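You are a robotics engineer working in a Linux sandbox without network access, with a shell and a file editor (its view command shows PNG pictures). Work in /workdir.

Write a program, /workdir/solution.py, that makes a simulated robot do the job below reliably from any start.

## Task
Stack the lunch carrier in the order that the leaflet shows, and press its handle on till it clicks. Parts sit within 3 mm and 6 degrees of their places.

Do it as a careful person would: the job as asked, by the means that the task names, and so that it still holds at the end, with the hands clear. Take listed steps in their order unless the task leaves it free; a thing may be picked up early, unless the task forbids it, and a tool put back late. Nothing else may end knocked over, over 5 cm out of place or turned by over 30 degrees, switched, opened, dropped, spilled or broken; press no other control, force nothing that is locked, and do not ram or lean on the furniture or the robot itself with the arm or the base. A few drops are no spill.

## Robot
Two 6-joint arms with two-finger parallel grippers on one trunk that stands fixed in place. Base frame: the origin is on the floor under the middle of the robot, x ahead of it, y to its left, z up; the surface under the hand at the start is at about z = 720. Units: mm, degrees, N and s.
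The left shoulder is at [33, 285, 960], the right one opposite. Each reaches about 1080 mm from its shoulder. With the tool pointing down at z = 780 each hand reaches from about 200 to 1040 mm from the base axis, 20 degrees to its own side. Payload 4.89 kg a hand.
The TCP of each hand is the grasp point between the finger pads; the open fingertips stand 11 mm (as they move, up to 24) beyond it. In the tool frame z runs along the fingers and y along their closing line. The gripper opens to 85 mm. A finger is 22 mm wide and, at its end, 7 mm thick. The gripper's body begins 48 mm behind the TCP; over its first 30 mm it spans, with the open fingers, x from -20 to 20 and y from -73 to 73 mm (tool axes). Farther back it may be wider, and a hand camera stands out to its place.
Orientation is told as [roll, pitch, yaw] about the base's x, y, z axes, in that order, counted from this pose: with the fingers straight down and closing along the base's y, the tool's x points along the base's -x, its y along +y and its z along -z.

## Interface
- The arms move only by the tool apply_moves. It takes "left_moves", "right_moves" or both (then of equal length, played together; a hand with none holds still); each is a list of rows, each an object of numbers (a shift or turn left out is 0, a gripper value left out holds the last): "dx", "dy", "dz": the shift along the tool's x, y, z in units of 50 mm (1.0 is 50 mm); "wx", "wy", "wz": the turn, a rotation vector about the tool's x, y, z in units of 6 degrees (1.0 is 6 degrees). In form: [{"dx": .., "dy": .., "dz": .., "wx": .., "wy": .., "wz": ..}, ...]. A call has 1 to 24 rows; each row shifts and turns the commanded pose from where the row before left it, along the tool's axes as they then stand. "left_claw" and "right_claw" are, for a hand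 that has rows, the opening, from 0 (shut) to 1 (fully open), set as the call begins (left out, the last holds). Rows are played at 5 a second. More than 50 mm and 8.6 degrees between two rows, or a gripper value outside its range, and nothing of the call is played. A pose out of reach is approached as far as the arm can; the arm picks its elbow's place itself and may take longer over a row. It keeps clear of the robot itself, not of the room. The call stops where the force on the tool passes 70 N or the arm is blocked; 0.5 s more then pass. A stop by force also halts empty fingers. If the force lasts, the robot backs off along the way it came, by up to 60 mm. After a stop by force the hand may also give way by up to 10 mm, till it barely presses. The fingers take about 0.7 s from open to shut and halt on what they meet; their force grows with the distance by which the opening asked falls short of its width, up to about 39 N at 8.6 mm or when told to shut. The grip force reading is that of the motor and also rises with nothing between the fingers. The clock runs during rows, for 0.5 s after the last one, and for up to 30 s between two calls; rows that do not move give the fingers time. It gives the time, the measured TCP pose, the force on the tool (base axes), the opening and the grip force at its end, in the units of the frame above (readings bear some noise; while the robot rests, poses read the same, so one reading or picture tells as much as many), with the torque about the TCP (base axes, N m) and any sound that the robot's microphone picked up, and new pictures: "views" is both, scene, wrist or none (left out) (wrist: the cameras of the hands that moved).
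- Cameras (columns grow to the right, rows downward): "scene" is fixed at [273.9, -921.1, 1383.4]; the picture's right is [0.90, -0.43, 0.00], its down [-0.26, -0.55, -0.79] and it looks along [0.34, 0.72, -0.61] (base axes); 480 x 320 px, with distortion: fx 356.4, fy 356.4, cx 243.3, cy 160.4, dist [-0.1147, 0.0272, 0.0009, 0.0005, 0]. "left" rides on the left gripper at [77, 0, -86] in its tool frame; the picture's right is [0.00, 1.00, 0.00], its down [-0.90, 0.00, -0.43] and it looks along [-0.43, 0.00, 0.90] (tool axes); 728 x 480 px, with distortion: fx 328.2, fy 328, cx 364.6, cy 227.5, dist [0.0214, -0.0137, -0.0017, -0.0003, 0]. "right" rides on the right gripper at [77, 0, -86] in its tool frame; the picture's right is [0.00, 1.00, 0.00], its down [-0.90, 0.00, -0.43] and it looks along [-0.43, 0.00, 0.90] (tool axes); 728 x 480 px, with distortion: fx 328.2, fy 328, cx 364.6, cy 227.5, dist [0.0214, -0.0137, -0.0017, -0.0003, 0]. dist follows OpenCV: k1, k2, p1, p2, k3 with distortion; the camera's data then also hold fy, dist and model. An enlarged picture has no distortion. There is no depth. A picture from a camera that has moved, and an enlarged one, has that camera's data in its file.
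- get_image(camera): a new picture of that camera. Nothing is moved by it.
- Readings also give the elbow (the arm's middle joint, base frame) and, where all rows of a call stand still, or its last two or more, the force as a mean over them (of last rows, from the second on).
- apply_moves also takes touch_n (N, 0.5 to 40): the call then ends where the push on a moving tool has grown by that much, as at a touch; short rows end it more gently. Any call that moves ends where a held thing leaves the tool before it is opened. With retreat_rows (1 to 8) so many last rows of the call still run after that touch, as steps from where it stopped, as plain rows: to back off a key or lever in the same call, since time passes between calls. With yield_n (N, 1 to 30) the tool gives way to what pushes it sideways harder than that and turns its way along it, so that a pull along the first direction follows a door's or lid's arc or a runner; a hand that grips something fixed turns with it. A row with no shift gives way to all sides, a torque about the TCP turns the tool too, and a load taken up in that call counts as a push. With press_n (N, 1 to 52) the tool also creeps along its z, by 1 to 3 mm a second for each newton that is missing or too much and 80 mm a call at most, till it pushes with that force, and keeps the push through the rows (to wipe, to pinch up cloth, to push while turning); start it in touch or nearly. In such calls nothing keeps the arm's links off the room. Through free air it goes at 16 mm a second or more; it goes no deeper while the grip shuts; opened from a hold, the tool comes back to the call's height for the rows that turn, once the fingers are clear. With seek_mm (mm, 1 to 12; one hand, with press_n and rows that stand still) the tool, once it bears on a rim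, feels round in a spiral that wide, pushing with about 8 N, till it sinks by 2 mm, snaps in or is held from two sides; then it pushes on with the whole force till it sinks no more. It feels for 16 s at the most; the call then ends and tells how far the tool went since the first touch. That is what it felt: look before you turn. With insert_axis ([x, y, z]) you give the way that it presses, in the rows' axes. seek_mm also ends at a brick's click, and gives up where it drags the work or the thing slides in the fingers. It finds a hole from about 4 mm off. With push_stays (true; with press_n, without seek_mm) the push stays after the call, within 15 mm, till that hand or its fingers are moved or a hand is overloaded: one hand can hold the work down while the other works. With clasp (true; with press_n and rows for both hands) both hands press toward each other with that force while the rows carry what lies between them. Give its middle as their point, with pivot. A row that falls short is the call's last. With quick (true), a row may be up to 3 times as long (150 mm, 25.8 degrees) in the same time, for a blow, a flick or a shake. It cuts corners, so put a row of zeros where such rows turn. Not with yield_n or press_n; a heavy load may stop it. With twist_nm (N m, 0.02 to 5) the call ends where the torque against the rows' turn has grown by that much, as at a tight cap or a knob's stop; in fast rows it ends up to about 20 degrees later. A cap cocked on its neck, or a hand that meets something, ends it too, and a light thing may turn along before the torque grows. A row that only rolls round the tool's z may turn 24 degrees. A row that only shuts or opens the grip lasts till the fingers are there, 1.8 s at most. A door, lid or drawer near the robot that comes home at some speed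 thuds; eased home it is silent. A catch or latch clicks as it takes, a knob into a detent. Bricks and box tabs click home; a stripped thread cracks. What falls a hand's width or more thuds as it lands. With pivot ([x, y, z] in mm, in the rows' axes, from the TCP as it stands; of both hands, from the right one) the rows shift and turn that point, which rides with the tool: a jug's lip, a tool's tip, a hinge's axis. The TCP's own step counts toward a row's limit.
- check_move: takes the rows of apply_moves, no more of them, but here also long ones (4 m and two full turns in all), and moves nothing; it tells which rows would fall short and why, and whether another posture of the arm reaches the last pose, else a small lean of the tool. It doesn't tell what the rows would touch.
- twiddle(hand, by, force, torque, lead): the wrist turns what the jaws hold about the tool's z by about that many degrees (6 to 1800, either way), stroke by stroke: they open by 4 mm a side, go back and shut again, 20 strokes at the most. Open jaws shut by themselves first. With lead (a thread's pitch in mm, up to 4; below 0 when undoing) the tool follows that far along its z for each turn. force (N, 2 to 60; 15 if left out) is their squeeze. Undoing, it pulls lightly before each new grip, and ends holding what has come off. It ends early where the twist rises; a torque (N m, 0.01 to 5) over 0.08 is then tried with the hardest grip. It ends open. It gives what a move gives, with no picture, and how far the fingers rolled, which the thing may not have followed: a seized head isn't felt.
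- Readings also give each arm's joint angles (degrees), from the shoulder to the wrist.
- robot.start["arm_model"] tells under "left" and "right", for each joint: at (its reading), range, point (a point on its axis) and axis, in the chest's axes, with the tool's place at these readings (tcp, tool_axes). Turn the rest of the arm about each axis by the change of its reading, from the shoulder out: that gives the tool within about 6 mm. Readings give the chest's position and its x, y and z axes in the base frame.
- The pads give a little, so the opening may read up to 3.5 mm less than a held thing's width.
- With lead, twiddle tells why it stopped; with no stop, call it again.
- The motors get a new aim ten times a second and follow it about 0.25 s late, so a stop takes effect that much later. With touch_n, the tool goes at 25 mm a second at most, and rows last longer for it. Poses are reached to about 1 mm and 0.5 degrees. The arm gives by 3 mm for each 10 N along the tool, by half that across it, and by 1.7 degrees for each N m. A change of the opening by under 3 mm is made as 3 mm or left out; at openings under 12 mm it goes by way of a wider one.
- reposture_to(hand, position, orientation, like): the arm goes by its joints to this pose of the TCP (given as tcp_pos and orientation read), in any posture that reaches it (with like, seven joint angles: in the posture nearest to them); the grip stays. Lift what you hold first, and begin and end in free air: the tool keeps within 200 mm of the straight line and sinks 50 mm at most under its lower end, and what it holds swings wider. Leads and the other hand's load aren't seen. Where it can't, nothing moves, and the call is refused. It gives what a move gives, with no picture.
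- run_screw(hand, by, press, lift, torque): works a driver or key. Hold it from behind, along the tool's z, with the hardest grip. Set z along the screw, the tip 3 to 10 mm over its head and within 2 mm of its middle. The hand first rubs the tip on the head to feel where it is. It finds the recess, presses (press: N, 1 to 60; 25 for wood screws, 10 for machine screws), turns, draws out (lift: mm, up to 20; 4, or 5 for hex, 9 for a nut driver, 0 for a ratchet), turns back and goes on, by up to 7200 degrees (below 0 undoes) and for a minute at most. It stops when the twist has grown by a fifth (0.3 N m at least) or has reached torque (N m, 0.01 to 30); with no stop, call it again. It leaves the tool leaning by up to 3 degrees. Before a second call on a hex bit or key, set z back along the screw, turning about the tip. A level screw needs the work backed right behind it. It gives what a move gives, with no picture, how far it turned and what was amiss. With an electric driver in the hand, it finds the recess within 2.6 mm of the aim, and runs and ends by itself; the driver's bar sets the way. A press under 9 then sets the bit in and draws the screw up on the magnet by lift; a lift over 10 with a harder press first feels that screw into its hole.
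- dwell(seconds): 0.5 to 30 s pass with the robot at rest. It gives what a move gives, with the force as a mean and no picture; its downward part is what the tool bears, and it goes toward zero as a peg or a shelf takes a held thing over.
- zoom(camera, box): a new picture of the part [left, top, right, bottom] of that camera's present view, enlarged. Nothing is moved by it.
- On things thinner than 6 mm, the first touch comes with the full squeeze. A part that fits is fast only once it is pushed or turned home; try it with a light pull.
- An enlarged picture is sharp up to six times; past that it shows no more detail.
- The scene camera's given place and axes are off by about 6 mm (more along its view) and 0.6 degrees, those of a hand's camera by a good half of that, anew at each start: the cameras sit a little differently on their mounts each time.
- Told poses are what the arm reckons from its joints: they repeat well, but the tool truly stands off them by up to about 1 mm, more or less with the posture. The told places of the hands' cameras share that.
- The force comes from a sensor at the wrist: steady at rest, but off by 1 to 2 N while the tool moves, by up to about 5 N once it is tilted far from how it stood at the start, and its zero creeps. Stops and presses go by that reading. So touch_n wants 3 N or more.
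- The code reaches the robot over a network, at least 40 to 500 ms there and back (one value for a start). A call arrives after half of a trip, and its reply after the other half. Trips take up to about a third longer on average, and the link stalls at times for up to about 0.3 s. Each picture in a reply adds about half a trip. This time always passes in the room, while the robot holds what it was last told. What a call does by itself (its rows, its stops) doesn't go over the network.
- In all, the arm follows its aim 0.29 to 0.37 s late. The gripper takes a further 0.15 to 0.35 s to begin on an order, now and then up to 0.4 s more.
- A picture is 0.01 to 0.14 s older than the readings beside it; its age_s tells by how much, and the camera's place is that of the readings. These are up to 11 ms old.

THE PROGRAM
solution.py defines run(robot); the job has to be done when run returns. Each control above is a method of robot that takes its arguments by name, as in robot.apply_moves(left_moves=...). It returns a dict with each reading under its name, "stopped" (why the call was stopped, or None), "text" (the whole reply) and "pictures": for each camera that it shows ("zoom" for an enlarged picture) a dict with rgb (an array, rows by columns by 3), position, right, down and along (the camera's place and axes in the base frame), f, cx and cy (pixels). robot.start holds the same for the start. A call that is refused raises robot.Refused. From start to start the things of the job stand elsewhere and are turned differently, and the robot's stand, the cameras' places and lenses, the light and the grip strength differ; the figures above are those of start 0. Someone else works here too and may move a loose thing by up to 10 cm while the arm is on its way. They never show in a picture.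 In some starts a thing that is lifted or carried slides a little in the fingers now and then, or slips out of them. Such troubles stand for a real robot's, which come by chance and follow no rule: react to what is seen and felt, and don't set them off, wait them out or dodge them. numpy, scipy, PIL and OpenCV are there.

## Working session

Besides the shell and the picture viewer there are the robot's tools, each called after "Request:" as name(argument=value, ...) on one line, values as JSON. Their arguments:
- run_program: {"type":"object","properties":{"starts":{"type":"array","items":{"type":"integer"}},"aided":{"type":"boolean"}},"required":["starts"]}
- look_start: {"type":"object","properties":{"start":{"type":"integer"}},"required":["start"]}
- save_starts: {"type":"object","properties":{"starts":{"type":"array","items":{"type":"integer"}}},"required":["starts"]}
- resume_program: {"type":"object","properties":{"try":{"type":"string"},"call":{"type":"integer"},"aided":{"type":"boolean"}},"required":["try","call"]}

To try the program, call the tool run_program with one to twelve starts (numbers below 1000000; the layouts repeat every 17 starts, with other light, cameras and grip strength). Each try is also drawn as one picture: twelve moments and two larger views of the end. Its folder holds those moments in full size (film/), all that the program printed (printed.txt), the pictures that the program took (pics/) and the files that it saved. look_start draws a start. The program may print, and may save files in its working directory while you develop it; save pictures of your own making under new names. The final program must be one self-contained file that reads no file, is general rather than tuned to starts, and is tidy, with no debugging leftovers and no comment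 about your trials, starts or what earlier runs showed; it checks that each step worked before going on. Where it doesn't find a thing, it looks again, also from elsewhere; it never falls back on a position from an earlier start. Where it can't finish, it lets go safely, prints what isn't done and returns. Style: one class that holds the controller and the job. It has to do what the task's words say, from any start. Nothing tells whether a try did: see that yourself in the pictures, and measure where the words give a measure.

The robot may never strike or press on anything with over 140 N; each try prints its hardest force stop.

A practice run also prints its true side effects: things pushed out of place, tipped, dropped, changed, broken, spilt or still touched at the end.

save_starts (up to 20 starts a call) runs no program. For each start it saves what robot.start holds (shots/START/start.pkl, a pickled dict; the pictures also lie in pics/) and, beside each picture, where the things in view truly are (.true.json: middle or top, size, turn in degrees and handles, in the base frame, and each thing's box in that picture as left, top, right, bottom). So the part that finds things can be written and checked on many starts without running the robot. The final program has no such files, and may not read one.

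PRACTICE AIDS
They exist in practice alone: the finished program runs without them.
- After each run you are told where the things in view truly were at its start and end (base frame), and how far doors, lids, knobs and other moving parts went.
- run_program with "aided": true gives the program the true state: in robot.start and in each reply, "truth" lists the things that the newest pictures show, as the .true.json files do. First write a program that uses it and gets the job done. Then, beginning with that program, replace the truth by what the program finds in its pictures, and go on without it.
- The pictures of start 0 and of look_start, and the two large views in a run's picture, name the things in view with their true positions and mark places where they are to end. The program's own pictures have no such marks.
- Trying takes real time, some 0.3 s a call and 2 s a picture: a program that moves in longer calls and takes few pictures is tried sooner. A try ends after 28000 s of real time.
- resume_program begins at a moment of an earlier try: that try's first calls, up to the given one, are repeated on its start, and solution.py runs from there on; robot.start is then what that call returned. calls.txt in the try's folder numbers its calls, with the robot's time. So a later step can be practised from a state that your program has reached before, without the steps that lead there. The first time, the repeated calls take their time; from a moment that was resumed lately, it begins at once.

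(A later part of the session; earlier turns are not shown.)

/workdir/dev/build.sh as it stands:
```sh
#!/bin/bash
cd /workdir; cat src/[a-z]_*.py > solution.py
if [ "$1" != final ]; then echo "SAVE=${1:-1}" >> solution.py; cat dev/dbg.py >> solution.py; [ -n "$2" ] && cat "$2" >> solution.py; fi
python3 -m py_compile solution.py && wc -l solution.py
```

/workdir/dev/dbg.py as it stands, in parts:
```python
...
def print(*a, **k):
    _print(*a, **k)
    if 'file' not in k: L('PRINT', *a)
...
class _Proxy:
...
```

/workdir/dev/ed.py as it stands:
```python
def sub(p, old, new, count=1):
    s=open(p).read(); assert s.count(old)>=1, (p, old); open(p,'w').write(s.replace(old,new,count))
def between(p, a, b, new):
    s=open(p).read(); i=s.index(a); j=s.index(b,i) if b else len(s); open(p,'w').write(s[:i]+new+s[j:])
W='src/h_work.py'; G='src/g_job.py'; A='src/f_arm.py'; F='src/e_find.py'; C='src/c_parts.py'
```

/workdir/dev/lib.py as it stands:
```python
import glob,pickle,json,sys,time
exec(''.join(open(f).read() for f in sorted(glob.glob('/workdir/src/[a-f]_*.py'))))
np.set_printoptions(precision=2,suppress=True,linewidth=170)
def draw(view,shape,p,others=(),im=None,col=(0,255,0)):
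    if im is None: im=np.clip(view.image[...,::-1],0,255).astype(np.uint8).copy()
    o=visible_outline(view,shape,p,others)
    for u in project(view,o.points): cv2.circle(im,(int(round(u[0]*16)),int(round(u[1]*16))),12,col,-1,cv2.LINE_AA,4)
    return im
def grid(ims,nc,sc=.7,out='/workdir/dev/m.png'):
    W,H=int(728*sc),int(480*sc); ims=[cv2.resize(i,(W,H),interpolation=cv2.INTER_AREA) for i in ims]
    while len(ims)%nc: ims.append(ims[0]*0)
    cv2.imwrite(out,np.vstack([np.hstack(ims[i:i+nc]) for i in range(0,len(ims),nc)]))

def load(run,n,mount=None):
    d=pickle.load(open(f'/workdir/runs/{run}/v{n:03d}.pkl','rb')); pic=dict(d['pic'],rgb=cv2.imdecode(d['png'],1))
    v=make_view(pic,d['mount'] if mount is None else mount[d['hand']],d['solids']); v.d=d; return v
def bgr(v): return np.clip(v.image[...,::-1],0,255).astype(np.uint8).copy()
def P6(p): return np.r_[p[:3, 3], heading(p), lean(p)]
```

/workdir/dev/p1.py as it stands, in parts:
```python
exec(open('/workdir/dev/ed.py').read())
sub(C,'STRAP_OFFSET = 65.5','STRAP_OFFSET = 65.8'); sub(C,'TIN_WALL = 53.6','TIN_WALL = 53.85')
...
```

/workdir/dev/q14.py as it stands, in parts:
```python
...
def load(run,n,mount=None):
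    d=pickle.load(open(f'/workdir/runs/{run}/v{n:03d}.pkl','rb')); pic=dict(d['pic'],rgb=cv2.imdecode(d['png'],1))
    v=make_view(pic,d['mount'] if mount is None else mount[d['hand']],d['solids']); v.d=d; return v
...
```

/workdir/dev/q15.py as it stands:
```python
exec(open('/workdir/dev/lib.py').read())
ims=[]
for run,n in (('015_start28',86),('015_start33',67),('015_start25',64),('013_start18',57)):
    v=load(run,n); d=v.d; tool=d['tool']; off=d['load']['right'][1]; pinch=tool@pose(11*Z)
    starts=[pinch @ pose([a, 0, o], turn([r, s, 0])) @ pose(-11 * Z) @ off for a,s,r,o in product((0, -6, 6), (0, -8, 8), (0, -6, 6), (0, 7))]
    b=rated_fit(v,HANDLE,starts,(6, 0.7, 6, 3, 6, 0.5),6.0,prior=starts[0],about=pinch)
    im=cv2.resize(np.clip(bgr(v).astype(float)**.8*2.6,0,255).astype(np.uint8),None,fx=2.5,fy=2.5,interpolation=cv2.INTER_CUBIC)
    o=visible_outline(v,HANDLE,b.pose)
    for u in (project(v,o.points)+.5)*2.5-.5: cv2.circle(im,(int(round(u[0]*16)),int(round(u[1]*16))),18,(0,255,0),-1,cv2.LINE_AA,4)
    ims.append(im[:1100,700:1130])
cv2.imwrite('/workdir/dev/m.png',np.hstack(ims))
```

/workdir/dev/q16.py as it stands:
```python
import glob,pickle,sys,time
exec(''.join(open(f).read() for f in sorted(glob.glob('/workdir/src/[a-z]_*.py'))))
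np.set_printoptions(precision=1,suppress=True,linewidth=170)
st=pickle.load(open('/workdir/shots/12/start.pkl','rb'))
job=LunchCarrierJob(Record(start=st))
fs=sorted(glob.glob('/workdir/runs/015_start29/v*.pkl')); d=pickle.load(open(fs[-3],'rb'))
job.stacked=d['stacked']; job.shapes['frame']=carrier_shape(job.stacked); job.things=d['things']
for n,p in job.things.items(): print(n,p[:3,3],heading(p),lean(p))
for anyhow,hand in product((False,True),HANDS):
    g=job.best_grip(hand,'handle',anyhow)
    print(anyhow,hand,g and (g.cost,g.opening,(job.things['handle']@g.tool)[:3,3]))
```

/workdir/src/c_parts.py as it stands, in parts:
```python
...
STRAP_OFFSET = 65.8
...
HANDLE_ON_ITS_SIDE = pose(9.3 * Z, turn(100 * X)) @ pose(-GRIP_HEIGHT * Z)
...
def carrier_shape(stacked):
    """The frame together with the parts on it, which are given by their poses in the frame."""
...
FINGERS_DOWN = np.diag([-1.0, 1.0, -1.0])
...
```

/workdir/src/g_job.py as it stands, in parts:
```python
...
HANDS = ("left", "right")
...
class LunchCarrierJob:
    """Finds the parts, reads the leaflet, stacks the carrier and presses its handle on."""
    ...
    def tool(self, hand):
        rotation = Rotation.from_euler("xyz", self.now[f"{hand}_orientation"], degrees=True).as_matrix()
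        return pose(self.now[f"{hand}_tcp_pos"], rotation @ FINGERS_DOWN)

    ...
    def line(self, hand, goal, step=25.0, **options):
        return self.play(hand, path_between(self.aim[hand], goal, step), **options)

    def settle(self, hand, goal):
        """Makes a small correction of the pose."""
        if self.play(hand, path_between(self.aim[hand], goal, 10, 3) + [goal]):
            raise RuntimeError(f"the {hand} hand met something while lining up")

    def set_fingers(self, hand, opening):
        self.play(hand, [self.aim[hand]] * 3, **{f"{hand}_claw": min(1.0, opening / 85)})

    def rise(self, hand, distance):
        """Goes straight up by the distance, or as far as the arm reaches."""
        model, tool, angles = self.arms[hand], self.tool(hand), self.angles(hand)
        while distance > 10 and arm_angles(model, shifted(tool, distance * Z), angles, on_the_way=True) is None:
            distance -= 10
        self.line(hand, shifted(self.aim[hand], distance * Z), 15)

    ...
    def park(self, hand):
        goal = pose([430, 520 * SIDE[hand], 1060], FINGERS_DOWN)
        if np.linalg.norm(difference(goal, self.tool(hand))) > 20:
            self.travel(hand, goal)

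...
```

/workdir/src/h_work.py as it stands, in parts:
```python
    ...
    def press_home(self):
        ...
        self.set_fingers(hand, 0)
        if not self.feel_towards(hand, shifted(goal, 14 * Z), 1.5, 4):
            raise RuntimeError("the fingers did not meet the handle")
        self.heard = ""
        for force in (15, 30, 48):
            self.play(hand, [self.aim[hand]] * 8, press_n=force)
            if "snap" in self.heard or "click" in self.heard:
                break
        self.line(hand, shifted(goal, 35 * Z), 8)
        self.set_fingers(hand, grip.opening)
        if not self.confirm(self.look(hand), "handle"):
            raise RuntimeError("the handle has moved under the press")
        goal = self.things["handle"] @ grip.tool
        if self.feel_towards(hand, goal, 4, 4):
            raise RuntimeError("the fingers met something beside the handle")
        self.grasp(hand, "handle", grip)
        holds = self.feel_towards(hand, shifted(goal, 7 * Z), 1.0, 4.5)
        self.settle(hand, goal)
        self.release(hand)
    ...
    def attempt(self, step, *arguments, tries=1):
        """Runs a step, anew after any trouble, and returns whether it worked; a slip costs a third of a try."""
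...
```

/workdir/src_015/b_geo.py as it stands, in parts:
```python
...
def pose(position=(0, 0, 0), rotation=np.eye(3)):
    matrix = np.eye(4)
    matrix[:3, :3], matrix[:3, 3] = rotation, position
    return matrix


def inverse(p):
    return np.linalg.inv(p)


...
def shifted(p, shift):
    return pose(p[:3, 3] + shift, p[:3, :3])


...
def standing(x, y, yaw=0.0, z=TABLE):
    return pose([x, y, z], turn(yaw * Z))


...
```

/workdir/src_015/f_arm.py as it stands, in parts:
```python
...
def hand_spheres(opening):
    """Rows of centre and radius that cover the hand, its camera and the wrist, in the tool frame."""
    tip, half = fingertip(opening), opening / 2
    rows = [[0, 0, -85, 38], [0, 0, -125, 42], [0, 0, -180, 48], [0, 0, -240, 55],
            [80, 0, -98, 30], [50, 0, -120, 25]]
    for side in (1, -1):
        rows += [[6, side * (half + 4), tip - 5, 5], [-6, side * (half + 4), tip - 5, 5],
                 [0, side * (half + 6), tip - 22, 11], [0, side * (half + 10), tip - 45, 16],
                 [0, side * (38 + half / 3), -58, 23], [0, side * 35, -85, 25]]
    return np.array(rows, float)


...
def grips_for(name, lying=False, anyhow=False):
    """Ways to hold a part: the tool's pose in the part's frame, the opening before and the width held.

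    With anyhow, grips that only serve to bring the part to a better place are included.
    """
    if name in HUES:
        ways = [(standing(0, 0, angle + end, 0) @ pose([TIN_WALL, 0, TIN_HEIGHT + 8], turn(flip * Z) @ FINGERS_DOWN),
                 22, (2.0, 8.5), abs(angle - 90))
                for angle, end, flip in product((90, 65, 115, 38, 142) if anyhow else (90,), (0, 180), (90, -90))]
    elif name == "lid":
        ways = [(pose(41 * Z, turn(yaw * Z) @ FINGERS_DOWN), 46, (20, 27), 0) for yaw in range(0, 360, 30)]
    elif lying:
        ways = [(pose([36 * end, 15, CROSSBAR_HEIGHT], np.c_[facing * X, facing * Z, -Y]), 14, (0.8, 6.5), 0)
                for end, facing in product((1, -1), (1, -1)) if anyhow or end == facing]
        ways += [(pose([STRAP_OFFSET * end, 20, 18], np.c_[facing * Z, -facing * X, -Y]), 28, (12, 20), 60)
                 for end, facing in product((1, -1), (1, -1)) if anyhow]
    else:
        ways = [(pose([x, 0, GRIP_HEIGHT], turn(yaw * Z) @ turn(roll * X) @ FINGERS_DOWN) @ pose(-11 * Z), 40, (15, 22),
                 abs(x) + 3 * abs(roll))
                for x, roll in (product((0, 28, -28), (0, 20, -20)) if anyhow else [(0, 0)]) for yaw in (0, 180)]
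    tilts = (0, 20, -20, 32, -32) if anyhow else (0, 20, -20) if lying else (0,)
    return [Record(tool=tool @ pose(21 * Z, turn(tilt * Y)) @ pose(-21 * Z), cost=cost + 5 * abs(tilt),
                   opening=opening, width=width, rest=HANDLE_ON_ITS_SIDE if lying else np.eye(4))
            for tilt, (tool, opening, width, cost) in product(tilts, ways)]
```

View /workdir/dev/m.png

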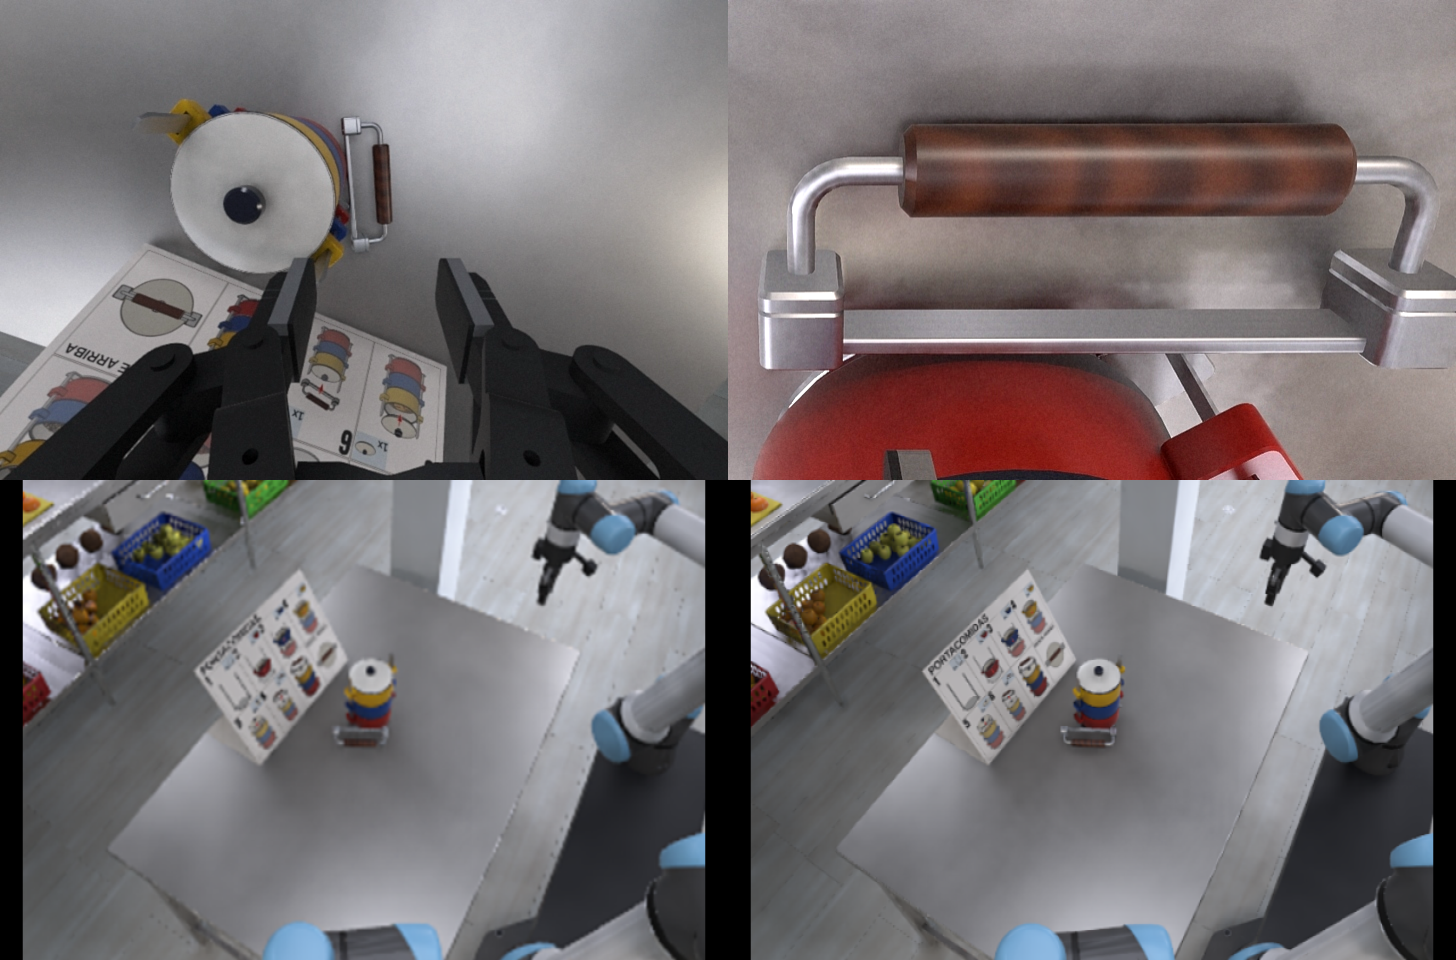

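```bash
cd /workdir && cat > /tmp/e.py <<'EOF'
exec(open('dev/ed.py').read())
sub(A,'''    rows = [[0, 0, -85, 38], [0, 0, -125, 42], [0, 0, -180, 48], [0, 0, -240, 55],
            [80, 0, -98, 30], [50, 0, -120, 25]]
''','''    rows = [[0, 0, -135, 44], [0, 0, -180, 48], [0, 0, -240, 55], [80, 0, -98, 30], [50, 0, -120, 25]]
''')
sub(A,'''[0, side * 35, -85, 25]]''','''[0, side * 24, -96, 41]]''')
sub(A,'''        ways += [(pose([STRAP_OFFSET * end, 20, 18], np.c_[facing * Z, -facing * X, -Y]), 28, (12, 20), 60)
                 for end, facing in product((1, -1), (1, -1)) if anyhow]
''','''        ways += [(pose([STRAP_OFFSET * end, 20, 18], np.c_[facing * Z, -facing * X, -Y]), 28, (12, 20), 60)
                 for end, facing in product((1, -1), (1, -1)) if anyhow]
        ways += [(inverse(HANDLE_ON_ITS_SIDE) @ standing(x, 0, yaw, 27.3) @ pose(rotation=FINGERS_DOWN), 30, (15, 22),
                  20 + abs(x)) for x, yaw in product((0, 28, -28), (0, 180)) if anyhow]
''')
EOF
python3 /tmp/e.py; python3 dev/q16.py; python3 dev/q4.py handle lying | awk '{print}' > /tmp/q4.txt; grep -c None /tmp/q4.txt; grep None /tmp/q4.txt; grep -c True /tmp/q4.txt
cat > dev/x3.py <<'EOF'

def run(robot):
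    st = pickle.load(open('/workdir/shots/29/start.pkl', 'rb'))
    P = _Proxy(robot); now = robot.start; P.start = st
    j = LunchCarrierJob(P); j.now = now; j.aim = {h: j.tool(h) for h in HANDS}
    for n in (82, 81):
        d = pickle.load(open(f'/workdir/runs/015_start29/v{n:03d}.pkl', 'rb')); j.mount[d['hand']] = d['mount']
    j.things, j.stacked = d['things'], d['stacked']; j.shapes['frame'] = carrier_shape(j.stacked)
    j.table_area = np.array([500., -500]), np.array([830., 100]); j.order = []
    print(j.attempt(j.install, 'handle', tries=4))
    for h in HANDS: j.park(h)
EOF
dev/build.sh 1 dev/x3.py
```

```text
leaflet [ 914.7 -141.1  720.9] -2.339673416010762 0.03411981716534691
frame [ 750.8 -212.7  721.9] 66.26331768514964 0.029690904194784415
handle [ 746.4 -150.5  734.9] -152.44949897648038 99.82310489109369
False left None
False right None
True left (160, 28, array([791.8, -95.3, 749.2]))
True right (160, 28, array([ 675.1, -156.1,  748.9]))
0
15
1631 solution.py
```

Request:
resume_program(try="015_start29", call=241, aided=true)

```text
start 29: the program ran to its end; ended at 818 s after 109 calls; force stops 0; side effects: none; picture: runs/017_start29/film.png
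truly, at the start (base frame, mm): lunch carrier frame middle [749.0, -210.0, 819.0], turned -113.0 degrees; red lunch tin middle [665.0, -524.0, 747.0], turned 33.0 degrees; blue lunch tin middle [833.0, 195.0, 747.0], turned 126.0 degrees; yellow lunch tin middle [956.0, -468.0, 747.0], turned -96.0 degrees; lunch carrier lid middle [536.0, -19.0, 736.0], turned -140.0 degrees; lunch carrier handle middle [813.0, -66.0, 732.0], turned 6.0 degrees; leaflet middle [1012.0, -144.0, 853.0], turned -92.0 degrees
truly, at the end (base frame, mm): lunch carrier frame middle [750.0, -211.0, 819.0], turned -114.0 degrees; red lunch tin middle [750.0, -211.0, 751.0], turned 66.0 degrees; blue lunch tin middle [750.0, -211.0, 800.0], turned 66.0 degrees; yellow lunch tin middle [750.0, -211.0, 849.0], turned -114.0 degrees; lunch carrier lid middle [751.0, -211.0, 887.0], turned -163.0 degrees; lunch carrier handle middle [750.0, -211.0, 929.0], turned -114.0 degrees
Trouble: the handle slipped out of the right hand.
True
```

```bash
cd /workdir && cut -c1-230 runs/017_start29/log.txt | head -150
```

```text
  t=573.0 r is_seated/go_to_see/travel n=7 [730.4, -218.0, 1104.9] [0.0, -5.1, 16.7] err 0.6 0.12 F [-0.2, 0.4, 0.3] w 45.6   
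VIEW 1 right t=573.0 by is_seated install
    fit is_seated ['handle'] merit -0.03 d [-0.57 -0.33  0.63  0.6  -1.27 -1.13] at [ 749.88 -212.37  904.63   65.17    1.41]
  t=576.2 r is_seated/go_to_see/travel n=9 [733.0, -202.0, 1104.9] [0.1, -5.1, -28.1] err 0.7 0.20 F [0.3, -0.2, 0.0] w 45.6   
VIEW 2 right t=576.2 by is_seated install
    fit is_seated ['handle'] merit -0.04 d [ 0.09  1.76  2.44 -0.59 -2.21  0.95] at [ 750.54 -210.29  906.44   67.25    2.28]
  t=579.4 r find/go_to_see/travel n=9 [744.1, -213.6, 1024.4] [0.1, 8.0, 17.0] err 0.2 0.25 F [-1.2, -0.4, -0.9] w 45.6   
VIEW 3 right t=579.4 by find install
    fit confirm carrier merit 0.80 d [ 0.23 -0.03  1.44 -0.03 -0.01 -0.02] at [ 750.68 -212.08  721.44   66.27    0.04]
    fit take_stock ['handle'] merit 0.69 d [ 0.32  0.23 -0.49 -0.    0.01  0.11] at [ 746.5  -152.51  735.74 -152.69  100.  ]
  t=583.2 r find/go_to_see/travel n=6 [728.6, -133.2, 1008.8] [0.1, 8.1, 23.0] err 0.4 0.25 F [-1.5, -0.5, -0.6] w 45.6   
VIEW 4 right t=583.2 by find fetch
    fit confirm ['handle'] merit 0.81 d [-0.08  0.67 -1.06 -0.01  0.    0.01] at [ 746.1  -152.07  735.17 -152.79  100.01]
  t=588.0 r make_way/park/travel n=16 [430.5, -520.4, 1059.2] [0.0, 0.2, 0.1] err 1.0 0.22 F [-0.3, -0.1, -0.5] w 45.6   
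  t=593.3 l take/approach/travel n=22 [792.6, -97.5, 821.5] [-0.1, -30.0, -62.6] err 2.5 0.16 F [-2.0, -1.2, 0.9] w 28.0 {'left_claw': 0.32941176470588235}  
VIEW 5 left t=593.3 by look_at approach
    fit confirm ['handle'] merit 0.74 d [ 0.62  1.05 -0.65  0.15  0.2   0.13] at [ 746.72 -151.03  735.58 -152.66   99.78]
  t=597.0 l feel_towards/<genexpr>/line n=12 [793.5, -97.1, 776.9] [-0.1, -30.0, -62.6] err 2.4 0.09 F [-1.7, -0.9, 1.0] w 28.0 {'touch_n': 4}  
VIEW 6 left t=597.0 by look_at approach
    fit confirm ['handle'] merit 0.74 d [ 0.21 -0.71 -0.6   0.05  0.15 -0.04] at [ 746.87 -151.69  735.63 -152.7    99.89]
  t=599.7 l feel_towards/<genexpr>/line n=7 [793.3, -96.8, 750.9] [-0.1, -30.0, -62.6] err 1.1 0.10 F [-2.0, -0.4, 0.5] w 28.0 {'touch_n': 4}  
VIEW 7 left t=599.7 by look_at approach
    fit confirm ['handle'] merit 0.75 d [ 0.19 -0.97 -0.77  0.02  0.13 -1.65] at [ 747.02 -152.65  735.46 -154.35   99.92]
  t=602.0 l take/grasp/set_fingers n=3 [793.3, -96.8, 750.8] [-0.1, -30.0, -62.6] err 0.8 0.08 F [-1.8, -0.6, 1.1] w 17.9 {'left_claw': 0.0}  
  t=604.6 l fetch/take/line n=9 [791.3, -57.5, 754.8] [0.0, -30.0, -62.7] err 1.2 0.04 F [-1.8, -1.2, 0.4] w 17.9   
  t=606.3 l take/rise/line n=4 [791.1, -57.4, 804.7] [-0.1, -29.9, -62.7] err 0.7 0.13 F [-1.9, -1.3, 0.5] w 17.9   
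  t=609.5 l fetch/set_down/travel n=11 [641.5, 27.7, 801.3] [0.3, -30.2, -28.5] err 0.9 0.27 F [-0.8, -0.3, 1.5] w 17.9   
VIEW 8 left t=609.5 by set_down fetch
    fit measure_load ['handle'] merit 0.78 d [-0.55  0.47 -0.05 -0.11 -0.48  0.24] at [ 634.48  -44.21  785.76 -119.82  100.51]
  t=612.6 l fetch/set_down/settle n=2 [642.2, 27.0, 801.1] [-0.1, -29.9, -28.3] err 1.0 0.30 F [-1.0, -0.2, 1.5] w 17.9   
  t=615.2 l feel_towards/<genexpr>/line n=9 [642.3, 26.8, 759.9] [-0.1, -29.9, -28.3] err 0.9 0.30 F [-0.9, -0.1, 1.9] w 17.9 {'touch_n': 6}  
  t=617.9 l feel_towards/<genexpr>/line n=14 [641.6, 27.2, 750.6] [-0.1, -30.0, -28.3] err 10.8 0.40 F [-0.8, -0.6, 2.5] w 17.9 {'touch_n': 3.5} stopped in row 10 (left hand): the force on the tool changed by as much as was asked;
  t=619.7 l set_down/release/set_fingers n=3 [641.6, 27.2, 750.6] [-0.1, -30.0, -28.3] err 0.0 0.00 F [-1.0, -0.5, 2.3] w 28.5 {'left_claw': 0.32941176470588235}  
  t=621.6 l set_down/rise/line n=5 [641.5, 27.3, 820.5] [-0.1, -29.9, -28.3] err 0.2 0.10 F [-0.4, -0.5, 1.6] w 28.5   
  t=626.1 l make_way/park/travel n=18 [432.1, 519.4, 1062.3] [0.2, 0.4, 0.2] err 3.2 0.49 F [-0.1, -0.6, 0.1] w 28.5   
  t=630.3 r find/go_to_see/travel n=16 [606.7, -35.4, 1007.7] [0.1, 8.1, 34.8] err 0.9 0.28 F [-0.8, -0.3, -0.3] w 45.6   
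VIEW 9 right t=630.3 by find fetch
    fit confirm ['handle'] merit 0.79 d [-1.06 -2.   -0.17 -0.01 -0.   -0.47] at [ 633.33  -46.6   736.06 -120.27  100.01]
  t=634.8 r make_way/park/travel n=16 [430.3, -520.6, 1059.4] [0.0, 0.3, 0.1] err 0.9 0.32 F [-0.7, 0.1, 0.0] w 45.6   
  t=639.7 l take/approach/travel n=20 [607.9, -76.0, 821.4] [-10.0, -0.1, 59.3] err 2.8 0.44 F [-0.3, 0.1, 0.7] w 14.4 {'left_claw': 0.16470588235294117}  
VIEW 10 left t=639.7 by look_at approach
    fit confirm ['handle'] merit 0.83 d [-0.    3.36 -0.89 -0.04  0.01  0.28] at [ 633.33  -43.24  735.34 -119.99  100.01]
  t=643.4 l feel_towards/<genexpr>/line n=12 [610.7, -71.5, 774.7] [-10.0, -0.1, 60.3] err 0.9 0.31 F [-0.4, -0.7, 0.8] w 14.4 {'touch_n': 4}  
VIEW 11 left t=643.4 by look_at approach
    fit confirm ['handle'] merit 0.83 d [ 0.19 -0.1  -1.11 -0.01 -0.05 -0.13] at [ 633.51  -43.35  735.12 -120.12  100.05]
  t=646.1 l feel_towards/<genexpr>/line n=7 [610.6, -71.8, 749.4] [-10.0, -0.2, 60.3] err 1.1 0.46 F [-0.2, -0.6, 0.4] w 14.4 {'touch_n': 4}  
VIEW 12 left t=646.1 by look_at approach
    fit confirm ['handle'] merit 0.71 d [ 0.01 -0.4  -0.52  0.02  0.   -0.26] at [ 633.54  -43.76  735.71 -120.38   99.99]
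  t=648.4 l take/grasp/set_fingers n=3 [610.5, -71.9, 749.6] [-9.8, 0.2, 59.9] err 0.7 0.33 F [-0.3, -0.4, 0.6] w 4.0 {'left_claw': 0.0}  
  t=650.0 l take/rise/line n=4 [610.2, -71.8, 799.8] [-9.8, 0.2, 59.9] err 0.3 0.25 F [-0.6, -0.3, -0.7] w 4.0   
  t=664.8 l fetch/hand_over/travel n=54 [538.8, -68.0, 802.5] [45.3, 0.0, -154.6] err 0.7 0.17 F [-1.9, -1.8, 0.5] w 4.0   
VIEW 13 left t=664.8 by hand_over fetch
    fit measure_load ['handle'] merit 0.55 d [-0.84  2.23  1.39 -0.06  1.64 -1.41] at [508.42 -88.59 790.82  23.73  45.65]
  t=670.0 r fetch/hand_over/travel n=14 [545.6, -166.6, 876.1] [45.5, 1.4, 23.5] err 0.3 0.15 F [1.8, -1.4, -1.6] w 39.7 {'right_claw': 0.47058823529411764}  
VIEW 14 right t=670.0 by hand_over fetch
    fit measure_load ['handle'] merit 0.82 d [ 0.64 -3.01 -2.51 -1.11 -1.97  1.5 ] at [509.54 -91.39 788.62  25.13  43.69]
  t=672.9 r fetch/hand_over/settle n=2 [544.5, -167.1, 876.5] [43.5, 0.1, 25.2] err 0.8 0.20 F [2.5, -0.8, -1.6] w 39.7   
  t=675.6 r feel_towards/<genexpr>/line n=9 [534.3, -144.8, 850.7] [43.6, 0.2, 25.2] err 0.5 0.16 F [2.6, -1.1, -1.6] w 39.7 {'touch_n': 4}  
  t=678.2 r feel_towards/<genexpr>/line n=9 [524.1, -123.0, 824.9] [43.6, 0.2, 25.2] err 0.7 0.17 F [2.5, -1.0, -1.6] w 39.7 {'touch_n': 4}  
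  t=680.3 r hand_over/grasp/set_fingers n=3 [524.1, -123.0, 825.1] [43.6, 0.1, 25.2] err 0.4 0.08 F [1.6, -0.3, 0.2] w 18.9 {'right_claw': 0.0}  
  t=682.2 l hand_over/release/set_fingers n=3 [538.9, -68.3, 803.0] [45.2, 0.0, -154.5] err 0.9 0.17 F [-2.2, -2.0, 0.9] w 14.1 {'left_claw': 0.16470588235294117}  
  t=684.2 l fetch/hand_over/line n=6 [517.7, -22.6, 851.1] [45.3, 0.0, -154.5] err 0.9 0.15 F [-2.3, -2.5, 1.0] w 14.1   
  t=689.9 l hand_over/park/travel n=24 [431.4, 520.4, 1058.8] [-0.1, 0.3, -0.4] err 1.9 0.51 F [0.1, -0.5, 0.2] w 14.1   
  t=691.6 r put_on/hover/travel n=21 [529.2, -124.3, 882.9] [43.0, -0.2, 26.0] err 259.7 58.30 F [2.3, -1.0, -1.5] w 0.0  stopped in row 5 (right hand): the held thing left the tool; the commanded pose is now the measured one 
PRINT Trouble: the handle slipped out of the right hand.
  t=693.7 r install/clear_hands/line n=6 [543.8, -154.7, 919.0] [43.0, -0.2, 26.1] err 0.6 0.10 F [2.4, -1.1, -1.0] w 0.0   
  t=696.5 r find/go_to_see/travel n=9 [744.2, -213.8, 1024.1] [-0.2, 7.9, 16.6] err 0.3 0.25 F [-1.0, -0.1, -0.4] w 0.0   
VIEW 15 right t=696.5 by find install
    fit confirm carrier merit 0.80 d [-0.47 -0.05  1.04 -0.04  0.03  0.12] at [ 750.21 -212.12  721.04   66.4     0.05]
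  t=701.2 r find/go_to_see/travel n=10 [509.0, -97.4, 1022.6] [0.1, 7.8, 35.9] err 0.8 0.28 F [-0.7, 0.1, -0.3] w 0.0   
VIEW 16 right t=701.2 by find fetch
    fit confirm ['handle'] merit 0.02 d [-0.11 -2.34  0.05 -0.01  0.    4.67] at [514.44 -95.5  720.05   4.67   0.01]
  IDENT handle [ 498.21 -106.68  737.86   36.97   99.98] 0.79 ([513.0, -124.0, 732.0], -143.0, 100)
  cpu 0.3
  t=705.7 r make_way/park/travel n=14 [429.8, -520.5, 1059.5] [-0.1, 0.2, 0.2] err 0.7 0.30 F [0.0, 0.0, -1.2] w 0.0   
  t=710.8 l take/approach/travel n=21 [470.1, -133.2, 821.1] [9.9, 0.3, 36.6] err 3.1 0.48 F [0.7, -0.1, 0.0] w 14.1 {'left_claw': 0.16470588235294117}  
VIEW 17 left t=710.8 by look_at approach
    fit confirm ['handle'] merit 0.75 d [ 0.2   3.26 -0.52  0.03  0.05  0.1 ] at [ 498.42 -103.43  735.71   37.07  100.05]
  t=714.5 l feel_towards/<genexpr>/line n=12 [473.7, -129.9, 774.7] [10.0, 0.0, 37.0] err 0.8 0.07 F [0.1, -0.7, 0.1] w 14.1 {'touch_n': 4}  
VIEW 18 left t=714.5 by look_at approach
    fit confirm ['handle'] merit 0.81 d [ 0.34 -0.23 -0.86  0.05  0.03 -0.09] at [ 498.74 -103.65  735.37   36.98  100.06]
  t=717.2 l feel_towards/<genexpr>/line n=7 [473.4, -129.3, 750.7] [10.0, 0.0, 37.0] err 0.8 0.02 F [0.1, -0.9, 0.4] w 14.1 {'touch_n': 4}  
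VIEW 19 left t=717.2 by look_at approach
    fit confirm ['handle'] merit 0.72 d [-0.72 -0.08 -0.    0.03 -0.    0.22] at [ 498.01 -103.71  736.22   37.2   100.02]
  t=719.5 l take/grasp/set_fingers n=3 [473.4, -129.3, 750.7] [9.9, 0.0, 37.0] err 0.6 0.10 F [0.4, -0.8, 0.1] w 4.0 {'left_claw': 0.0}  
  t=721.1 l take/rise/line n=4 [473.5, -129.5, 800.2] [10.0, 0.0, 37.0] err 0.4 0.03 F [0.2, -0.5, -0.8] w 4.0   
  t=726.4 l fetch/hand_over/travel n=19 [474.9, -81.0, 803.1] [-44.9, -0.3, 0.2] err 0.4 0.42 F [-1.9, -2.8, -0.3] w 4.0   
VIEW 20 left t=726.4 by hand_over fetch
    fit measure_load ['handle'] merit 0.61 d [ 0.3   0.91  0.67  0.11 -0.66  0.93] at [510.67 -88.46 790.75   1.26  45.28]
  t=731.4 r fetch/hand_over/travel n=13 [511.3, -174.4, 876.1] [45.2, -0.8, 1.3] err 0.3 0.13 F [3.7, -0.9, -0.1] w 40.0 {'right_claw': 0.47058823529411764}  
VIEW 21 right t=731.4 by hand_over fetch
    fit measure_load ['handle'] merit 0.76 d [ 0.17 -1.68 -1.44 -0.02  0.65 -0.85] at [510.42 -90.24 789.46   0.41  45.31]
  t=734.3 r fetch/hand_over/settle n=2 [510.9, -175.9, 873.9] [45.4, -0.1, 0.3] err 0.7 0.15 F [3.5, -1.2, 0.3] w 40.0   
  t=737.0 r feel_towards/<genexpr>/line n=9 [510.6, -151.3, 850.0] [45.4, -0.1, 0.4] err 0.2 0.10 F [3.9, -1.3, -0.5] w 40.0 {'touch_n': 4}  
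  t=739.6 r feel_towards/<genexpr>/line n=9 [510.5, -126.2, 825.7] [45.4, -0.1, 0.4] err 0.5 0.11 F [4.3, -1.2, -0.1] w 40.0 {'touch_n': 4}  
  t=741.7 r hand_over/grasp/set_fingers n=3 [510.6, -126.2, 825.2] [45.4, -0.1, 0.3] err 0.2 0.13 F [3.8, -0.9, 1.2] w 18.9 {'right_claw': 0.0}  
  t=743.9 l hand_over/release/set_fingers n=3 [474.9, -81.4, 802.7] [-44.8, -0.2, -0.3] err 0.3 0.37 F [-2.2, -2.5, 0.2] w 14.1 {'left_claw': 0.16470588235294117}  
  t=746.0 l fetch/hand_over/line n=6 [474.4, -31.4, 852.9] [-44.8, -0.2, -0.3] err 0.8 0.27 F [-1.7, -2.8, -0.3] w 14.1   
  t=750.5 l hand_over/park/travel n=18 [429.0, 519.7, 1061.2] [0.1, -0.1, 0.2] err 1.6 0.25 F [-0.2, -1.2, 0.1] w 14.1   
  t=757.6 r put_on/hover/travel n=26 [750.2, -211.6, 987.0] [0.2, -0.2, 66.3] err 0.5 0.21 F [-0.4, -0.2, -0.4] w 18.9   
VIEW 22 right t=757.6 by line_up hover
    fit measure_load ['handle'] merit 0.78 d [ 1.07  0.92 -1.86  0.31  0.47 -0.22] at [ 750.62 -211.37  934.59   66.17    0.71]
    fit measure_carrier carrier merit 0.86 d [0.84 0.69 0.7  0.   0.   0.02] at [ 751.04 -211.43  720.7    66.41    0.  ]
  t=760.7 r hover/line_up/settle n=2 [749.4, -212.3, 988.7] [-0.4, 0.4, 66.3] err 0.3 0.40 F [-0.8, 0.2, -1.1] w 18.9   
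  t=763.0 r install/put_on/settle n=7 [698.3, -190.2, 987.8] [-0.4, 0.3, 66.3] err 0.8 0.22 F [-0.6, 0.5, -0.9] w 18.9   
VIEW 23 right t=763.0 by line_up put_on
    fit measure_load ['handle'] merit 0.76 d [ 0.53 -0.15 -2.6  -1.17 -0.7  -0.2 ] at [ 699.75 -191.04  932.69   65.94    1.54]
    fit measure_carrier carrier merit 0.86 d [ 0.01  0.06  0.3  -0.   -0.   -0.29] at [ 751.05 -211.37  720.3    66.12    0.  ]
  t=767.0 r put_on/line_up/settle n=7 [749.8, -212.7, 991.2] [0.6, -0.9, 66.3] err 0.2 0.23 F [-0.9, 0.6, -1.0] w 18.4   
  t=768.5 r feel_towards/<genexpr>/line n=3 [750.1, -212.5, 980.2] [0.6, -0.9, 66.3] err 0.5 0.17 F [-0.2, 0.0, -0.3] w 18.4 {'touch_n': 4}  
  t=771.3 r feel_towards/<genexpr>/line n=10 [749.9, -212.8, 966.9] [0.5, -0.9, 66.4] err 0.3 0.16 F [1.2, 0.3, 0.1] w 18.4 {'touch_n': 3.5}  
  t=773.5 r feel_towards/<genexpr>/line n=13 [750.5, -212.7, 961.9] [0.1, -0.9, 66.4] err 9.7 0.50 F [0.0, -0.5, -0.6] w 18.4 {'touch_n': 4} stopped in row 7 (right hand): the force on the tool changed by as much as was asked; the
  t=775.4 r put_on/release/set_fingers n=3 [749.4, -212.2, 962.0] [0.4, -0.5, 66.4] err 1.2 0.50 F [-0.4, 0.2, -0.7] w 40.3 {'right_claw': 0.47058823529411764}  
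  t=777.0 r put_on/rise/line n=4 [750.5, -212.3, 1011.4] [0.4, -0.5, 66.4] err 0.6 0.37 F [-0.8, 0.4, -1.4] w 40.3   
  t=780.0 r is_seated/go_to_see/travel n=10 [731.1, -216.9, 1103.4] [0.3, -4.8, 16.7] err 0.3 0.37 F [-0.2, 0.2, 0.2] w 40.3   
VIEW 24 right t=780.0 by is_seated install
    fit is_seated ['handle'] merit 0.69 d [ 0.62 -2.67  1.26 -2.23 -2.8  -0.42] at [ 751.72 -213.93  905.26   65.68    3.58]
    fit is_seated carrier merit 0.63 d [-2.13 -1.26  2.57 -0.   -0.04 -0.66] at [ 748.97 -212.52  722.57   65.46    0.04]
  t=784.5 r is_seated/go_to_see/travel n=9 [730.9, -202.3, 1105.3] [-0.1, -4.8, -28.0] err 0.5 0.32 F [-0.3, -0.5, 0.3] w 40.3   
VIEW 25 right t=784.5 by is_seated install
    fit is_seated ['handle'] merit 0.61 d [ 1.06  0.4  -1.36  0.58  0.66  0.41] at [ 750.03 -212.13  902.64   65.87    0.88]
  t=788.8 r press_home/approach/travel n=15 [749.3, -212.1, 1024.9] [0.3, -0.2, 65.7] err 0.5 0.43 F [-0.8, 0.3, -0.1] w 40.3 {'right_claw': 0.47058823529411764}  
VIEW 26 right t=788.8 by look_at approach
    fit confirm ['handle'] merit 0.80 d [ 1.11  1.05  0.11 -0.07 -0.01  0.32] at [ 750.08 -211.48  904.11   65.79    0.07]
  t=791.9 r feel_towards/<genexpr>/line n=9 [750.7, -211.5, 989.7] [0.0, 0.1, 65.6] err 0.7 0.19 F [-0.8, -0.1, 0.0] w 40.3 {'touch_n': 4}  
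VIEW 27 right t=791.9 by look_at approach
    fit confirm ['handle'] merit 0.80 d [ 0.14  0.85 -0.64  0.03  0.04  0.13] at [ 750.23 -210.63  903.47   65.92    0.05]
  t=794.4 r install/press_home/set_fingers n=3 [750.7, -211.5, 989.8] [0.0, 0.1, 65.6] err 0.5 0.15 F [-0.9, -0.3, 0.1] w 0.0 {'right_claw': 0.0}  
  t=797.3 r feel_towards/<genexpr>/line n=15 [750.5, -211.0, 978.9] [0.0, 0.1, 65.6] err 10.5 0.32 F [-0.4, 0.4, 1.0] w 0.0 {'touch_n': 4} stopped in row 11 (right hand): the force on the tool changed by as much as was asked; the 
  t=799.7 r attempt/install/press_home n=8 [750.8, -211.3, 977.5] [-0.2, 0.0, 65.6] err 1.5 0.22 F [-2.8, -0.5, 14.9] w 0.0 {'press_n': 15}  snap
  t=801.1 r install/press_home/line n=2 [750.2, -210.4, 980.3] [0.0, 0.1, 66.1] err 9.1 0.19 F [-0.1, -0.3, 0.4] w 0.0   
  t=803.2 r install/press_home/set_fingers n=3 [750.2, -210.4, 980.4] [0.0, 0.1, 66.1] err 0.1 0.00 F [0.0, -0.2, 0.3] w 40.0 {'right_claw': 0.47058823529411764}  
VIEW 28 right t=803.2 by press_home install
    fit confirm ['handle'] merit 0.74 d [ 0.02 -1.04 -0.43 -0.03 -0.01 -0.22] at [ 750.25 -211.67  903.04   65.7     0.07]
  t=805.9 r feel_towards/<genexpr>/line n=7 [750.6, -211.3, 953.1] [0.0, 0.1, 66.1] err 1.0 0.40 F [-0.6, -0.9, -0.1] w 40.0 {'touch_n': 4}  
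  t=807.7 r press_home/grasp/set_fingers n=3 [750.3, -211.1, 953.2] [-0.1, 0.1, 65.6] err 0.7 0.22 F [-2.2, 0.0, -0.2] w 18.9 {'right_claw': 0.0}  
  t=809.3 r feel_towards/<genexpr>/line n=8 [750.1, -211.0, 953.2] [-0.1, 0.1, 65.6] err 7.8 0.14 F [-1.6, 0.4, 0.1] w 18.9 {'touch_n': 4.5} stopped in row 4 (right hand): the force on the tool changed by as much as was asked; the
  t=810.6 r install/press_home/settle n=2 [750.4, -211.6, 953.3] [0.0, 0.0, 65.7] err 0.6 0.07 F [-1.3, 1.1, 0.5] w 18.9   
  t=812.4 r press_home/release/set_fingers n=3 [751.2, -212.4, 954.6] [0.0, 0.0, 65.7] err 1.5 0.05 F [-0.4, 0.2, -0.2] w 40.3 {'right_claw': 0.47058823529411764}  
  t=814.3 r press_home/rise/line n=5 [751.0, -212.3, 1024.8] [0.0, 0.0, 65.7] err 1.1 0.04 F [0.0, -0.4, -0.8] w 40.3   
PRINT True
  t=818.2 r run/park/travel n=15 [431.6, -521.4, 1060.9] [0.1, 0.2, 0.3] err 2.3 0.37 F [-0.6, -0.1, 0.1] w 40.3   
```

```bash
cd /workdir && cat > /tmp/e.py <<'EOF'
exec(open('dev/ed.py').read())
sub(W,'''        self.line(hand, shifted(goal, 35 * Z), 8)
        self.set_fingers(hand, grip.opening)
''','''        self.rise(hand, 16)
        self.settle(hand, shifted(goal, 35 * Z))
        self.set_fingers(hand, grip.opening)
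''')
EOF
python3 /tmp/e.py
time python3 dev/q14.py -h
python3 dev/q14.py -h '[8.4, 13.2, 9.0]=>[9.0, 13.5, 9.0]'
python3 dev/q14.py -h '[8.4, 13.2, 9.0]=>[9.0, 13.5, 9.0]' 'radius=9.2=>radius=9.6'
```

```text
      load xyz, frame xy, rel xy, yaw, lean, ok, merit
handle 37 mean [-1.14 -0.32  1.26 -0.4  -0.68 -0.74  0.36 -0.01 -0.06  1.    0.83] 
        std [0.91 1.18 1.38 0.82 1.79 0.56 0.96 0.65 1.11 0.   0.03] rms rel [0.93 1.03]
      load xyz, frame xy, rel xy, yaw, lean, ok, merit
handle 37 mean [-0.86 -0.32  0.82 -0.4  -0.69 -0.46  0.36  0.08  0.24  1.    0.83] 
        std [0.71 1.19 0.8  0.83 1.79 0.44 0.93 0.67 0.76 0.   0.03] rms rel [0.63 1.  ]
      load xyz, frame xy, rel xy, yaw, lean, ok, merit
handle 37 mean [-0.82 -0.33  0.9  -0.4  -0.69 -0.42  0.36  0.09  0.25  1.    0.83] 
        std [0.74 1.19 0.83 0.83 1.81 0.44 0.94 0.66 0.77 0.   0.03] rms rel [0.61 1.01]
real	0m56.935s
user	1m37.705s
sys	0m1.287s
```

```bash
cd /workdir && sed -i 's/\[8.4, 13.2, 9.0\]/[9.0, 13.5, 9.0]/' src/c_parts.py
python3 dev/q14.py -h '[9.0, 13.5, 9.0]=>[9.3, 13.5, 9.0]' 'radius=9.2=>radius=9.4'
python3 dev/q14.py -h '[9.0, 13.5, 9.0]=>[9.3, 13.5, 9.5]' '[STRAP_OFFSET, 0, 9.0]=>[STRAP_OFFSET, 0, 9.5]' 'radius=9.2=>radius=9.4'
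python3 dev/q14.py -h '[9.0, 13.5, 9.0]=>[9.3, 13.5, 9.0]' 'radius=9.2=>radius=9.4' '(1.5, 0.02, 0.02, 0.02, 0.02, 0.02)=>(1.5, 1.0, 0.02, 0.02, 0.02, 0.5)'
python3 dev/q14.py -h -v '[9.0, 13.5, 9.0]=>[9.3, 13.5, 9.0]' 'radius=9.2=>radius=9.4' '(6, 0.7, 6, 3, 6, 0.5)=>(6, 0.3, 6, 3, 6, 0.3)'; python3 dev/q15.py
```

```text
      load xyz, frame xy, rel xy, yaw, lean, ok, merit
handle 37 mean [-0.92 -0.33  0.94 -0.4  -0.69 -0.52  0.35  0.12  0.28  1.    0.83] 
        std [0.84 1.21 1.14 0.83 1.79 0.65 0.93 0.63 1.14 0.   0.03] rms rel [0.83 0.99]
      load xyz, frame xy, rel xy, yaw, lean, ok, merit
handle 37 mean [-0.93 -0.33  1.   -0.4  -0.68 -0.53  0.35  0.09  0.4   1.    0.83] 
        std [1.   1.2  1.09 0.82 1.8  0.69 0.95 0.66 1.25 0.   0.03] rms rel [0.87 1.01]
      load xyz, frame xy, rel xy, yaw, lean, ok, merit
handle 37 mean [-0.92 -0.33  0.94 -0.39 -0.48 -0.53  0.15  0.09  0.28  1.    0.83] 
        std [0.84 1.21 1.14 0.82 1.49 0.66 0.73 0.59 1.14 0.   0.03] rms rel [0.84 0.75]
      load xyz, frame xy, rel xy, yaw, lean, ok, merit
handle 37 mean [-0.84 -0.33  0.79 -0.4  -0.69 -0.44  0.36  0.11  0.18  1.    0.83] 
        std [0.9  1.18 0.95 0.83 1.79 0.62 0.93 0.63 1.16 0.   0.03] rms rel [0.76 1.  ]
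013_start14 72 [ 0.26 -0.6   0.11  0.53 -1.39 -0.27  0.79  0.01  0.27  1.    0.86]
013_start17 54 [ 0.06 -1.02  1.18  0.28 -2.37 -0.22  1.35  0.54 -1.86  1.    0.83]
013_start18 57 [-1.74 -0.98 -0.08 -1.54 -1.57 -0.19  0.59 -0.59  0.01  1.    0.86]
013_start18 58 [-1.79 -0.97  0.3  -1.51 -1.39 -0.27  0.42 -1.09  0.46  1.    0.86]
013_start19 69 [-2.75  0.38  0.01 -2.29 -0.55 -0.46  0.93 -0.14  0.45  1.    0.86]
013_start20 66 [-1.43 -2.84  2.41 -0.44 -4.1  -0.99  1.26  0.59  2.05  1.    0.8 ]
013_start20 67 [-0.42 -2.63  0.49 -0.42 -4.13  0.    1.51  0.61 -0.22  1.    0.8 ]
013_start20 68 [-0.56 -2.79  0.97 -0.31 -4.15 -0.26  1.36  0.61 -1.48  1.    0.78]
013_start20 69 [-1.53 -2.92  2.63 -0.17 -3.55 -1.36  0.63  0.68 -0.04  1.    0.73]
013_start20 70 [-0.   -2.79  0.69 -0.37 -4.27  0.36  1.49  0.75 -0.63  1.    0.81]
013_start21 97 [-0.16 -0.53  0.47  0.62 -0.63 -0.79  0.1   0.02  0.4   1.    0.84]
013_start23 115 [-0.77  0.98 -1.62 -1.02  0.74  0.25  0.23  0.44 -0.17  1.    0.84]
013_start23 116 [-0.15  0.75 -1.72 -0.85  1.14  0.71 -0.39 -0.23 -0.48  1.    0.79]
013_start9 88 [-0.89 -0.3   0.08 -0.72 -1.47 -0.17  1.16 -0.13  0.21  1.    0.79]
015_start25 64 [-0.52  0.55  1.23 -0.59  0.79  0.08 -0.24 -0.09 -0.31  1.    0.86]
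015_start26 57 [-1.31 -0.17  1.39 -1.43 -1.06  0.12  0.89 -0.06  1.38  1.    0.8 ]
015_start26 58 [-1.28 -0.24  1.2  -1.75 -0.94  0.47  0.7  -0.08  1.6   1.    0.81]
015_start27 73 [ 0.2   0.03 -0.01  0.75  0.38 -0.55 -0.35  0.15  0.71  1.    0.89]
015_start28 83 [-1.19  0.47  1.23 -1.    0.96 -0.19 -0.48 -0.37  1.05  1.    0.83]
015_start28 84 [-2.47 -0.47 -0.29 -0.76  1.17 -1.71 -1.64 -0.18 -2.45  1.    0.83]
015_start28 85 [-1.1   0.74  1.25 -0.84  1.39 -0.26 -0.65 -0.28  1.38  1.    0.82]
015_start28 86 [-1.78  0.96  1.64 -0.83  1.36 -0.95 -0.4   0.3   0.44  1.    0.79]
015_start28 87 [-1.57 -0.    0.51 -0.58  1.2  -0.99 -1.2   0.04 -0.55  1.    0.81]
015_start28 88 [-2.62 -0.19 -0.13 -0.67  1.51 -1.95 -1.7  -0.48 -2.9   1.    0.8 ]
015_start28 96 [ 0.33 -0.64  1.21 -0.29 -2.09  0.63  1.45  0.59  0.87  1.    0.85]
015_start28 97 [-1.2  -0.77  1.81 -0.49 -2.05 -0.71  1.28  0.63  2.3   1.    0.84]
015_start28 98 [-1.52 -1.01  1.97 -0.55 -1.96 -0.96  0.95  0.62  1.9   1.    0.85]
015_start28 99 [-0.82 -0.9   2.12 -0.57 -1.91 -0.24  1.01  0.5   1.27  1.    0.85]
015_start30 91 [-1.35  0.95  0.48 -1.06  2.01 -0.29 -1.06 -0.95  0.03  1.    0.86]
015_start31 57 [-1.17  1.32  1.84 -0.33  1.86 -0.84 -0.55  0.89  2.16  1.    0.86]
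015_start32 62 [ 0.25 -0.11  0.51  0.42  0.2  -0.17 -0.31 -0.76 -0.6   1.    0.88]
015_start33 66 [ 0.69  1.22  0.92  1.2  -0.14 -0.52  1.36  0.02 -0.66  1.    0.82]
015_start33 67 [-0.58  1.3   2.02  1.13 -0.2  -1.72  1.5  -0.09  0.13  1.    0.8 ]
015_start33 68 [ 0.5   0.73  1.1   1.27 -0.22 -0.76  0.96 -0.02 -0.25  1.    0.82]
015_start34 59 [-0.08 -0.02  0.63  0.55  0.61 -0.63 -0.63  1.42  0.24  1.    0.85]
015_start35 62 [ 0.72  0.23  0.59  0.51  0.45  0.21 -0.22 -1.51  0.14  1.    0.87]
015_start36 89 [-1.32 -0.04  0.15 -0.81 -1.08 -0.5   1.04  1.55 -0.16  1.    0.86]
```

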